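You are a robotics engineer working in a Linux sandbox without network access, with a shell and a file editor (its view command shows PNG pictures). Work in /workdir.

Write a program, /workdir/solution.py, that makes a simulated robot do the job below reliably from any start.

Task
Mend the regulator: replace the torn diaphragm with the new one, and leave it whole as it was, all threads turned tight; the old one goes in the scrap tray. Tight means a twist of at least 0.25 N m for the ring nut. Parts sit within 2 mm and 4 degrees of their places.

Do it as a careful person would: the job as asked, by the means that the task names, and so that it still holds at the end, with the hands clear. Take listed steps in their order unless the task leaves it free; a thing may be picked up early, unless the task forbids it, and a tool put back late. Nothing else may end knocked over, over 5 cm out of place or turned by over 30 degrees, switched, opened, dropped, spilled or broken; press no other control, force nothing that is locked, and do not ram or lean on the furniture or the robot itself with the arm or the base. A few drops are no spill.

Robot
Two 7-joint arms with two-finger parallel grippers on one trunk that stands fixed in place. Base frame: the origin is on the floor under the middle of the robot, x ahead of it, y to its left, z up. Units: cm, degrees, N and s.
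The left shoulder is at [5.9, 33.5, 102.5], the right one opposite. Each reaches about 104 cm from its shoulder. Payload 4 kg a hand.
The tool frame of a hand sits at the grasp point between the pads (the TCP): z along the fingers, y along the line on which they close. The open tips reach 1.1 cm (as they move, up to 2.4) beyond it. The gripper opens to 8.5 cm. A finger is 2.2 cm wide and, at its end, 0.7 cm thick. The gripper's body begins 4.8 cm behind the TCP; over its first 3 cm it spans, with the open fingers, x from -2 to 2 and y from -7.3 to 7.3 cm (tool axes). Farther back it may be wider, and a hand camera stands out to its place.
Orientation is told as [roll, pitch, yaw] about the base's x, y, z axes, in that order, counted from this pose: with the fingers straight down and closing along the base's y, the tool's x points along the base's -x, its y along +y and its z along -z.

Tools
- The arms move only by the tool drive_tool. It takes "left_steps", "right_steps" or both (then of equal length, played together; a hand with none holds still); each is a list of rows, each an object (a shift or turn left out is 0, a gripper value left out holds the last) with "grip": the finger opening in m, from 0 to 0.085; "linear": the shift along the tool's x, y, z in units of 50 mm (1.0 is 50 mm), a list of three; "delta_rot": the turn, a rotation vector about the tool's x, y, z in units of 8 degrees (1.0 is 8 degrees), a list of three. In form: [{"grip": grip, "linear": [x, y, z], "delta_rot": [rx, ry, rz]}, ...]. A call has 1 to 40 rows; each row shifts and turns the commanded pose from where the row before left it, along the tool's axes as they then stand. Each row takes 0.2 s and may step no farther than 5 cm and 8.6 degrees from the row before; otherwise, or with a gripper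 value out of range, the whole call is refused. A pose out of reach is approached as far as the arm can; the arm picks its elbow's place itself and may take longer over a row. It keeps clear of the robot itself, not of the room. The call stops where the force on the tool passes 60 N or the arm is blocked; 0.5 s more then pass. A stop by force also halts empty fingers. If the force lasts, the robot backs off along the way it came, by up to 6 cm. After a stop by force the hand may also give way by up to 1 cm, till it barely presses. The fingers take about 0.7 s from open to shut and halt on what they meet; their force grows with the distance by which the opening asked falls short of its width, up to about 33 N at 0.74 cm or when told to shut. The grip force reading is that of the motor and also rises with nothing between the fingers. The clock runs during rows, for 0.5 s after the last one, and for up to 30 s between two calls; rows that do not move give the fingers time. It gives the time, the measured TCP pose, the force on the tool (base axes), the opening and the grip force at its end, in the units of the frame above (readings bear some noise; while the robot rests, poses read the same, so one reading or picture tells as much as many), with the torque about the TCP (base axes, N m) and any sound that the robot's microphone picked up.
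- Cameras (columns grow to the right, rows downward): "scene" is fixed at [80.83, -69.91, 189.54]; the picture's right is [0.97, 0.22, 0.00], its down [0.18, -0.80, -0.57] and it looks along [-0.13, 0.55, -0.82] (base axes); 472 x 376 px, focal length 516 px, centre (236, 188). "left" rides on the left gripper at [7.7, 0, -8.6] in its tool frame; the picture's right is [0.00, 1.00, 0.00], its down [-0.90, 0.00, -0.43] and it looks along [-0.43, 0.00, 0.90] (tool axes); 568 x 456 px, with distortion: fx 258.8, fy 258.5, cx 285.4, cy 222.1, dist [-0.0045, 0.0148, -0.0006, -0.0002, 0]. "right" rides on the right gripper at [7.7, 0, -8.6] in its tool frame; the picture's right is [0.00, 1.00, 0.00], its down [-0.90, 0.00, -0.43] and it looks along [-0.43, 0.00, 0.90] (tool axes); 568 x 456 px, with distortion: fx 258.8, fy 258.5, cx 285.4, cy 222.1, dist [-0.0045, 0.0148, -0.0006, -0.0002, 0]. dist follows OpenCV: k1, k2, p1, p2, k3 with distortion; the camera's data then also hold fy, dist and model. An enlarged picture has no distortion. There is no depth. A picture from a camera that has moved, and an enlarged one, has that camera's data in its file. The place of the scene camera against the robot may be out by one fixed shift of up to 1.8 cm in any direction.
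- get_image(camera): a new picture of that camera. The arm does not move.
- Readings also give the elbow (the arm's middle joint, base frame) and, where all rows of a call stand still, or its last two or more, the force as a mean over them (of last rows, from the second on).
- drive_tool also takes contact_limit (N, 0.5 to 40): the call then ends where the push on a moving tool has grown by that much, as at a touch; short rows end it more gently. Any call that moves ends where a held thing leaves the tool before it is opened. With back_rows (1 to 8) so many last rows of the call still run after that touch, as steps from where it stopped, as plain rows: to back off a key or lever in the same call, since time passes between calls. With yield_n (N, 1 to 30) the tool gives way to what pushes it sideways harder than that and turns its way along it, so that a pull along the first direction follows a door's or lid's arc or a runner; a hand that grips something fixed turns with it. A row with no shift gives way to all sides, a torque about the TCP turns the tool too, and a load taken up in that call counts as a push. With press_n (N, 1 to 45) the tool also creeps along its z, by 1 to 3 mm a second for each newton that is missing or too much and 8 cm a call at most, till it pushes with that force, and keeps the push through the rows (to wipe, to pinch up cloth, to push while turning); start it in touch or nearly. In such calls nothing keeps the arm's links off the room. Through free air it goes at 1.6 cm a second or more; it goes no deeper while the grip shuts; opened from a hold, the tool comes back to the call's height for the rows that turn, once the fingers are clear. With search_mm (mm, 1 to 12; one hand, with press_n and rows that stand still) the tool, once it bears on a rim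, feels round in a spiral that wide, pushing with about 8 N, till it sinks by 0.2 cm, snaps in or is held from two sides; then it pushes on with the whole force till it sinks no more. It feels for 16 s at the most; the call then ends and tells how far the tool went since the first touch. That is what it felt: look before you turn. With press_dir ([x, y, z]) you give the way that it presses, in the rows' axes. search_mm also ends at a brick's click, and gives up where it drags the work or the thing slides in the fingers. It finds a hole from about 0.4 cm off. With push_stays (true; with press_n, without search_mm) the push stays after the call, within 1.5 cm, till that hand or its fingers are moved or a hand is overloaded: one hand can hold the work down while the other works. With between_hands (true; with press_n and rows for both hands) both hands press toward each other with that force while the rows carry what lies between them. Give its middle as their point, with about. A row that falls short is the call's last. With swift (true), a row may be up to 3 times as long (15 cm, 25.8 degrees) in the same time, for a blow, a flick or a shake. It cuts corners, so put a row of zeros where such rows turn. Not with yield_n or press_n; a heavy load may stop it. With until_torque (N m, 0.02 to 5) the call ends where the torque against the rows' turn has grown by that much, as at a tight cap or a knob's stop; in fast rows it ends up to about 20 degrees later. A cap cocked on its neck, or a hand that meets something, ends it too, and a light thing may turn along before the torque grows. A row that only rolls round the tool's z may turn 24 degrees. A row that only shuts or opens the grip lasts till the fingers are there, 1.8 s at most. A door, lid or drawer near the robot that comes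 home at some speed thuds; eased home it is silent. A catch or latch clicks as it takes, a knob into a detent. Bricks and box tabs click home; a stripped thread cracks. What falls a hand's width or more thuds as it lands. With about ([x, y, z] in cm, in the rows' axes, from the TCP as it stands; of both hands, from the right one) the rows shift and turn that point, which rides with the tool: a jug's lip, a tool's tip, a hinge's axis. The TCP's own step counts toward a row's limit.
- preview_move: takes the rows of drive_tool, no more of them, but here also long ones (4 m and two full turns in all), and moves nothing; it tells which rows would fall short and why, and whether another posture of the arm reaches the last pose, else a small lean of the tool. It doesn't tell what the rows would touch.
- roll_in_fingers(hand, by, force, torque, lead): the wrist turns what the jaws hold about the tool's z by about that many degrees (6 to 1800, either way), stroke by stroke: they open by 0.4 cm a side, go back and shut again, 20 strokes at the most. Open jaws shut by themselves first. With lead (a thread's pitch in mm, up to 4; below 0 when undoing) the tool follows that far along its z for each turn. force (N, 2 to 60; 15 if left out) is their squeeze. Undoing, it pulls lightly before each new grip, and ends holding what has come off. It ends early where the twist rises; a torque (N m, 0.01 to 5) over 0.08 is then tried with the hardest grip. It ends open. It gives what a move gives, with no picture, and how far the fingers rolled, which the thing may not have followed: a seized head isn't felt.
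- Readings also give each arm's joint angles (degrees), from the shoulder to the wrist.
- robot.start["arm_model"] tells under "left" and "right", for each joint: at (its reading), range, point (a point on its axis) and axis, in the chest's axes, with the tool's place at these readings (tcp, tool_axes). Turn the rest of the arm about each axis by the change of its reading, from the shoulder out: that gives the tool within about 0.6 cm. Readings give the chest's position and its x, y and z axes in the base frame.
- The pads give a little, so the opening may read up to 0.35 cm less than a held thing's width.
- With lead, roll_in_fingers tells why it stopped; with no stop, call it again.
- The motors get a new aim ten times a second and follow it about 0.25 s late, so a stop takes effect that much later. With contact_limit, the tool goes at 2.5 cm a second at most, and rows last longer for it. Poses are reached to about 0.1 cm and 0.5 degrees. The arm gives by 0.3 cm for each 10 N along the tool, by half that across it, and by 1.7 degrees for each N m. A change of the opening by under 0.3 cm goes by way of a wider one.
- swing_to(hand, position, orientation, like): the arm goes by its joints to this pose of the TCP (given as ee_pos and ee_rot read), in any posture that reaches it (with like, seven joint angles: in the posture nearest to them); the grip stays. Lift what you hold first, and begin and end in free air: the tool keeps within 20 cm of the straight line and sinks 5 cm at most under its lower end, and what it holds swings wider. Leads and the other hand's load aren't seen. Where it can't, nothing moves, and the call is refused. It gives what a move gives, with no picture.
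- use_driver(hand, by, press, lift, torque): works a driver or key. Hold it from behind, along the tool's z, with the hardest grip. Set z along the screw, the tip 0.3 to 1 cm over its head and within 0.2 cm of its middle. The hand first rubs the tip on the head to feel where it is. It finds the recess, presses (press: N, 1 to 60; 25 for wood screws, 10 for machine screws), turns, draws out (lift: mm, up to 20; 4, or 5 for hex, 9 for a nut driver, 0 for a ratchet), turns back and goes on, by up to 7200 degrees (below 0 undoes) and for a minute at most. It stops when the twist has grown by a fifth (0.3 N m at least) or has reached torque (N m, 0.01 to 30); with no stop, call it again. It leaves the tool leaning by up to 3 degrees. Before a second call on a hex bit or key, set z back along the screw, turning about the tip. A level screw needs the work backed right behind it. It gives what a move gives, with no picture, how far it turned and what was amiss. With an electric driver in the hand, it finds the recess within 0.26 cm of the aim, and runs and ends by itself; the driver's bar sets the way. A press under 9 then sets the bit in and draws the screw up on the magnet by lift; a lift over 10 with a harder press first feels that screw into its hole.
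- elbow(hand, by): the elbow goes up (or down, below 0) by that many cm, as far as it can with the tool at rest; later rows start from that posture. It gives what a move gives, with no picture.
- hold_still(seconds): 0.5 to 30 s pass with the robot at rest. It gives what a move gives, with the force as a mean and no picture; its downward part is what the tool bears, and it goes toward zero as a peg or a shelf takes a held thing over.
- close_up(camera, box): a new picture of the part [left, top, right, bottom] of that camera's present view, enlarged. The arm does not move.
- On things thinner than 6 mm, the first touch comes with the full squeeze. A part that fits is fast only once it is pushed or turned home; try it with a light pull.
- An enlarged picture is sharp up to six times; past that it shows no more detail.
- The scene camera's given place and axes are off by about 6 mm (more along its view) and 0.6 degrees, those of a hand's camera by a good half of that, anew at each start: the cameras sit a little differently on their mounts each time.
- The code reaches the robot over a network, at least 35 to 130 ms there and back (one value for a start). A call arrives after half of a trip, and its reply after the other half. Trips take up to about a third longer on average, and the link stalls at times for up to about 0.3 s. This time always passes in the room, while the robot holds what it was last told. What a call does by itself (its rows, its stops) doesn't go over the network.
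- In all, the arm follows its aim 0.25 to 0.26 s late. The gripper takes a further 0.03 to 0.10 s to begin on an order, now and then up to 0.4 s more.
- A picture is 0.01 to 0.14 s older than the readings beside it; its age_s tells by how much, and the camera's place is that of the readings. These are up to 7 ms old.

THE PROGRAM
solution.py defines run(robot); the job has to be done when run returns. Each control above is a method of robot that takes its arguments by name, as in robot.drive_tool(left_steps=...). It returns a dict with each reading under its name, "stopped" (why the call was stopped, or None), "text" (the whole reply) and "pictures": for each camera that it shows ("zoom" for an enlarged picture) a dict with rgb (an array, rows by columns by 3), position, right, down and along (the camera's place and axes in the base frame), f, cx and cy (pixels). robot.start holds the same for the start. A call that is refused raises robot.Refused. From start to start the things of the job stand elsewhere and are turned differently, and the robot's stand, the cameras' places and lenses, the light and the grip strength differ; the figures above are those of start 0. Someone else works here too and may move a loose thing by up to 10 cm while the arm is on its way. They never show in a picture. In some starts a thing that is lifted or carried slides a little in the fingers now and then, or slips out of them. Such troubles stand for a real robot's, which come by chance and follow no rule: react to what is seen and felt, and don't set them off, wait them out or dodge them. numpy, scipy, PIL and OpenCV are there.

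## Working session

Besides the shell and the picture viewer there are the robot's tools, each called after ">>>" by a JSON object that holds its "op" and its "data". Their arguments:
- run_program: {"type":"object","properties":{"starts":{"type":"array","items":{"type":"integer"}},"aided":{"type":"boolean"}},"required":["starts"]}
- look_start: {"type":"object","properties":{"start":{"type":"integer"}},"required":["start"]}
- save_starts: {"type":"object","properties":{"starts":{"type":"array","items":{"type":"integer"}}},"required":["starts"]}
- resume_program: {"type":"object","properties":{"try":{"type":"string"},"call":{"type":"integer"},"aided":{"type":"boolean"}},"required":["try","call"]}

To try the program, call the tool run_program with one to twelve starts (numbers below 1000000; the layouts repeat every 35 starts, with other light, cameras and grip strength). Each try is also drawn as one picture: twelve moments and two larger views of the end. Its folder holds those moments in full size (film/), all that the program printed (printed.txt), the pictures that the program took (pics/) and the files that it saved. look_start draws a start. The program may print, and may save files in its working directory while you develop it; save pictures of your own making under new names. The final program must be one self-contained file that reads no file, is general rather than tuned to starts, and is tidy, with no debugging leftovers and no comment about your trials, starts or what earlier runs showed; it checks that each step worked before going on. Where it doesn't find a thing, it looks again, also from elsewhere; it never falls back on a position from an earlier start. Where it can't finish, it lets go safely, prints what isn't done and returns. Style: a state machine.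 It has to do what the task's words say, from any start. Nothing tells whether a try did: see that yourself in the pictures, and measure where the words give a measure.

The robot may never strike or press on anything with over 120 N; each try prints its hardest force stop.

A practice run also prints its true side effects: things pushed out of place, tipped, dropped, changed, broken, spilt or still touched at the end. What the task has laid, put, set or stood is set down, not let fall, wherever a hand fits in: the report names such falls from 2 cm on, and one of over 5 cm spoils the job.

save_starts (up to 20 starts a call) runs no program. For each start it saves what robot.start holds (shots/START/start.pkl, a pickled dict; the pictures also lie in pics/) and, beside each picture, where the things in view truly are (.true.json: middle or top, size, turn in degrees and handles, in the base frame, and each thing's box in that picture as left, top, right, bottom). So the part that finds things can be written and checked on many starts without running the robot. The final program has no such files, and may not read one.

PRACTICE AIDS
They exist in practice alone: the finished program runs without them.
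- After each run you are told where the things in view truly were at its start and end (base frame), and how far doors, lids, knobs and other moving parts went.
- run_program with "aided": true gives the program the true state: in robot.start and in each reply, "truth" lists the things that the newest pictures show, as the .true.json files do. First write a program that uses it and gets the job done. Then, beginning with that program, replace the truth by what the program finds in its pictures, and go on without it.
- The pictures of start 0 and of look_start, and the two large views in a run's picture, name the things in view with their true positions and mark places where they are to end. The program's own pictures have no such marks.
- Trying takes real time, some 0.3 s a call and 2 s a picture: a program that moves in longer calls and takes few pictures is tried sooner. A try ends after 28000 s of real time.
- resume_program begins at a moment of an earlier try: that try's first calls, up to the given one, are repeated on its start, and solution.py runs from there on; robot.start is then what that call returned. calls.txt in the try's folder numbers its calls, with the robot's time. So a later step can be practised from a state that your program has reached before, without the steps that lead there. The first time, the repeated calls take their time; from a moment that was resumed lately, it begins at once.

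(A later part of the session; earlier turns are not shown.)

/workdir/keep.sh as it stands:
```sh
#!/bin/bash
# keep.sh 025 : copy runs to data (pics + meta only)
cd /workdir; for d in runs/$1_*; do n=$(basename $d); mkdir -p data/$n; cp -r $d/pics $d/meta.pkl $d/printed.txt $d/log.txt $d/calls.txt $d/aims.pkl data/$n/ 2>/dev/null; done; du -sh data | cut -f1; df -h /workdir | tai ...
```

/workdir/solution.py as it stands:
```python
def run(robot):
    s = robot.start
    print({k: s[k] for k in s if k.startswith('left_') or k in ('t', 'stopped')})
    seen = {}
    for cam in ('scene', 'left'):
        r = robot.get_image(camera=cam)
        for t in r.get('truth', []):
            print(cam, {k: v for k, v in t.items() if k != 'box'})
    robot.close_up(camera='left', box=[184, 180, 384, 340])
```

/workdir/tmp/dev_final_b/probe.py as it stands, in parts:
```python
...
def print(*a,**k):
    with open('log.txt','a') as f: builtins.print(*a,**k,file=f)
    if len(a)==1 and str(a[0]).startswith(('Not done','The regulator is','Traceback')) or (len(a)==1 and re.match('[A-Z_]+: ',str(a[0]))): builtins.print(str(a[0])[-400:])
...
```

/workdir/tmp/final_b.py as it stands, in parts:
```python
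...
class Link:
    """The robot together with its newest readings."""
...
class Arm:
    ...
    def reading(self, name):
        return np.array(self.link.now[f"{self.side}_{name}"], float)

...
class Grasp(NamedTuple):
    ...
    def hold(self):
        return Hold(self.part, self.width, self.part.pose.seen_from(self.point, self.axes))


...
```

```bash
cd /workdir && cp tmp/final_b.py solution.py; cat dev/bench.py; grep -n "def tip_reach" -A8 dev/*.py
```

```text
# ---------------------------------------------------------------- what is known of the bench

SEAT_HEIGHT = 5.5       # of the diaphragm's seat over the table
NUT_TIGHT = 5.4         # of the nut's underside when it is screwed home
THREAD_LENGTH, THREAD_PITCH = 0.6, 0.2


class Grip(NamedTuple):
    """A way to hold a part: the tips go `depth` past the point of its axis at `height`."""
    width: float
    height: float
    depth: float
    by_ends: bool = False


@dataclass(eq=False)
class Part:
    """A loose part. Its pose is None while nobody knows where it is."""
    name: str
    shape: Shape
    colour: str
    fitted_height: float  # of its underside over the table, when put into the regulator
    slack: float          # felt this much too high, it still counts as in
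    grips: tuple
    topples: float        # let go with up to this tilt, it falls on its feet
    lying_tilts: tuple    # the other tilts with which it stays at rest
    pose: Pose = None
    last_seen: np.ndarray = None
    balked: int = 0       # how often there was no way to move it

    @property
    def release_tilts(self):
        """The tilts with which it may be let go, best first; laid down, it takes a second round."""
        tilts = np.linspace(0.0, self.topples, 2 + int(self.topples // 12))[1:]
        return [0.0] + [sign * tilt for tilt in (*tilts, *self.lying_tilts) for sign in (1, -1)]

    @property
    def body(self):
        return Body(self.shape, self.pose)

    @property
    def middle(self):
        return self.pose.at(self.shape.height / 2)


class Bench:
    """The regulator, its parts and what stands round them."""

    def __init__(self):
        self.nut = Part("ring nut", NUT, "brass", NUT_TIGHT + THREAD_LENGTH, 0.28,
                        (Grip(5.68, 0.8, 0.55), Grip(1.6, 0.8, -0.5, True)), 50.0, (90.0, 180.0))
        self.bonnet = Part("bonnet", BONNET, "brass", SEAT_HEIGHT + 0.4, 0.3,
                           (Grip(2.97, 2.7, 0.7), Grip(2.97, 3.4, 0.9), Grip(4.2, 0.1, 0.9),
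                            Grip(4.65, 2.3, 0.9, True)), 15.0, (100.0,))
        self.spring = Part("spring", SPRING, "coiled", SEAT_HEIGHT + 0.6, 1.1,
                           (Grip(1.95, 1.9, 0.6), Grip(1.95, 2.9, 0.6), Grip(1.95, -0.1, 0.6),
                            Grip(3.4, 1.7, 0.6, True)), 5.0, (90.0,))
        grips = Grip(1.19, 1.6, 0.53), Grip(4.15, 0.2, 0.9)
        self.new = Part("new diaphragm", DISC, "orange", SEAT_HEIGHT, 0.4, grips, 50.0, (130.0,))
        self.old = Part("torn diaphragm", TORN, "dull", SEAT_HEIGHT, 0.4, grips, 140.0, (130.0,))
        self.whole = [self.new, self.spring, self.bonnet, self.nut]
        self.parts = [*self.whole, self.old]
        self.stack = []  # the parts in the regulator, from the bottom up
        self.in_doubt = False  # whether something may have upset them
        self.aligned = False  # whether the bonnet is turned as it was found
        self.foot = self.yaw = self.slot = self.tray = self.board = self.map = None

    @property
    def table(self):
        return self.foot[2]

    def fitted_pose(self, part):
        return Pose(self.foot + UP * part.fitted_height)

    def put_in(self, part):
        part.pose = self.fitted_pose(part)
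        self.stack.append(part)
        self.in_doubt = False
        self.aligned &= part is self.nut

    def lift_out(self, part):
        if part in self.stack:
            self.stack.remove(part)
        part.pose = None

    def lose(self, part, point):
        self.lift_out(part)
        part.last_seen = point
        self.in_doubt |= span(point - self.foot) < 9.0

    def top(self):
        """The height of the regulator with the parts that are in it."""
        return max([self.table + SEAT_HEIGHT + NECK.height]
                   + [part.pose.base[2] + part.shape.height for part in self.stack])

    def stands_free(self, part):
        """Whether the part is upright on the table, with nothing right beside it."""
        if part.pose.tilt > 4.0 or abs(part.pose.base[2] - self.table) > 0.3:
            return False
        return self.keeps_off(part, part.body, 0.3)

    def keeps_off(self, part, body, distance):
        """Whether the part, filling this body, is so far from all other things."""
        skin = np.vstack(body.hulls())
        return all(solid.distance(skin).min() > distance for solid, _ in self.obstacles(part))

    def settle(self, part):
        """On the open table a part rests at one of a few tilts; correct a pose near to that."""
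        for tilt in (0.0, *part.lying_tilts):
            if abs(part.pose.tilt - tilt) < 20.0:
                axis = turned(tilt * unit(np.cross(UP, part.pose.axis))) @ UP
                body = Body(part.shape, Pose(part.middle - axis * part.shape.height / 2, axis))
                sink = body.lowest - self.table
                body.pose.base[2] -= sink
                if abs(sink) < 0.6 and self.keeps_off(part, body, 0.0):
                    part.pose = body.pose

    def sits_right(self, part):
        """Whether the part is in its place in the regulator; the nut may be screwed down."""
        off = part.pose.base - self.fitted_pose(part).base
        lowest = -0.35 - (THREAD_LENGTH if part is self.nut else 0.0)
        return span(off) < 0.35 and lowest < off[2] < 0.35 and part.pose.tilt < 4.0

    def over_tray(self, point):
        return bool(self.tray) and self.tray.distance(flat(point) + UP * self.tray.middle[2]) < -0.5

    def level_under(self, point):
        return self.table + TRAY_FLOOR * self.over_tray(point)

    def housing(self):
        """The regulator's body with its ports."""
        return [Body(NECK, Pose(self.foot + UP * SEAT_HEIGHT)),
                standing_box(self.foot, self.yaw, 2.6, 2.2, 4.4),
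                Body(PORTS, Pose(self.foot + UP * 2.8, towards(self.yaw)))]

    def plate(self, height=0.6):
        return standing_box(self.foot, self.yaw, 6.5, 3.8, height)

    def bolts(self):
        places = placed(mirrored([(5.38, 2.68, 0.0)]), self.foot, np.array(self.yaw))
        return [Body(BOLT, Pose(place)) for place in places]

    def tray_walls(self):
        middle, axes, half = self.tray
        return [Box(middle + axes @ (side * way * (half - 0.15)), axes, np.where(way, 0.15, half))
                for way, side in product(np.eye(3)[:2], (-1, 1))]

    def bodies(self, without=None):
        return [part.body for part in self.parts if part.pose and part is not without]

    def obstacles(self, without=None):
        """The solids on the table, each with the berth that it is given."""
        solids = [(self.board, 2.5)] if self.board else []
        if self.yaw is None:
            return solids
        solids += [*zip(self.housing(), (0.1, 0.5, 0.5)), (self.plate(1.0), 0.2)]
        solids += [(part.body, 0.05 if part in self.stack else 0.9)
                   for part in self.parts if part.pose and part is not without]
        if self.in_doubt and any(part.pose is None and part is not without for part in self.parts):
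            height = self.top() - self.table
            solids.append((standing_box(self.foot, self.yaw, 3.5, 3.5, height), 2.5))
        if self.tray:
            middle, axes, half = self.tray
            floor = standing_box(middle - UP * half[2], bearing(axes[:, 0]), *half[:2], TRAY_FLOOR)
            solids += [(floor, 0.1)] + [(wall, 0.9) for wall in self.tray_walls()]
        return solids

    def room(self, points, without=None, care=1.0):
        """How far each point keeps outside the berths of the table and of all that is on it."""
        return np.min([points[..., 2] - self.table - 0.12 * care]
                      + [solid.distance(points) - care * berth
                         for solid, berth in self.obstacles(without)], 0)

    def occluders(self, without=None):
        """The round things that may hide a part's edges."""
        return [solid for solid in self.housing() if isinstance(solid, Body)] + self.bodies(without)

    def explained(self, view, without=None, point=None):
        """The pixels that show the hand, the housing, the leaflet or a part whose place is known.

        In the search for a part the tray's walls count too. Given a point, the grey housing is
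        left out where it lies behind a coloured part there.
        """
        solids = self.housing() + self.bolts() + self.bodies(without)
        if without and self.tray:
            solids += self.tray_walls()
        if (point is not None and without.colour in view.colours
                and point[2] > self.table + SEAT_HEIGHT):
            solids = solids[2:]
        mask = view.hidden | view.cover([hull for solid in solids for hull in solid.hulls(0.15)])
        return mask | view.cover_box(self.board) if self.board else mask

    def exposure(self):
        """For each degree round the regulator: how readily a part would roll off the table."""
        ways = np.array([towards(turn) for turn in range(360)])
        rays = self.foot + np.arange(8.0, 46.0)[:, None] * ways[:, None]
        covered = self.map.at(self.map.bare_radius, rays) == 0
        walled = np.zeros(rays.shape[:2], bool)
        for wall in filter(None, (self.board, self.tray)):
            walled |= (wall.distance(rays + UP) < 1.5) & covered
        off = ~self.map.holds(rays) & ~np.logical_or.accumulate(walled, 1)
        return gaussian_filter1d(0.3 * ~walled.any(1) + off.mean(1), 25.0, mode="wrap")

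    def free_spots(self, part, reachable):
        """Roomy places on the bare table near the regulator, on its sheltered side if may be."""
        points = self.map.points[::2, ::2].reshape(-1, 3)
        room = np.min([self.map.at(self.map.bare_radius, points)]
                      + [solid.distance(points + UP * 0.3) for solid, _ in self.obstacles(part)], 0)
        room -= part.shape.radius
        way = points - self.foot
        turn = np.degrees(np.arctan2(way[:, 1], way[:, 0])).astype(int)
        cost = (np.linalg.norm(way, axis=1) + 2.0 * np.maximum(4.0 - room, 0.0)
                + np.maximum(10.0 - self.map.at(self.map.to_edge, points), 0.0)
                + 30.0 * self.exposure()[turn])
        cost[(room < 1.8) | ~reachable(points)] = np.inf
        spots = []
        while len(spots) < 20 and np.isfinite(cost.min()):
            spots.append(points[cost.argmin()])
            cost[np.linalg.norm(points - spots[-1], axis=1) < 2.0 + 0.3 * len(spots)] = np.inf
        return spots

    def surroundings(self):
        """Points on the table round the regulator, the nearest first."""
        points = [self.foot + radius * towards(self.yaw + turn)
                  for radius, step in ((18.0, 90), (36.0, 45)) for turn in range(0, 360, step)]
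        return [self.foot] + [point for point in points if self.map.holds(point)
                              and not (self.board and self.board.distance(point) < 2.0)]

    def stray_points(self, part, views):
        """Where the part's colour shows and is not accounted for, the likeliest place first."""
        seen, longest = [], part.shape.height + 2.0 * part.shape.radius + 1.5
        for view in views:
            scale = view.f / (view.position[2] - self.table)
            mask = part_mask(view, part.colour, scale, self.explained(view, part))
            for points in blobs(view, mask, self.table + 0.5, 2.0, 45.0):
                middle, length, width, _ = outline_box(points)
                if self.map.holds(middle):
                    likeness = min(width / part.shape.radius, longest / length, 1.0)
                    seen.append((middle, likeness ** 2))

        def worth(point):
            votes = sum(vote for other, vote in seen if span(point - other) < 2.5)
            return votes - span(point - part.last_seen) / 100.0
        found = []
        for point in sorted((point for point, _ in seen), key=worth, reverse=True):
            if all(span(point - other) > 2.5 for other in found):
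                found.append(point)
        return found
dev/motion.py:76:def tip_reach(gap):
dev/motion.py-77-    """How far the finger tips stand beyond the TCP at this opening."""
dev/motion.py-78-    return 2.4 - 1.3 * (gap / 8.5) ** 2
dev/motion.py-79-
dev/motion.py-80-
dev/motion.py-81-# ---------------------------------------------------------------- the arms
dev/motion.py-82-
dev/motion.py-83-class Trouble(Exception):
dev/motion.py-84-    """A step did not work out; the state machine looks again and decides what comes next."""
```

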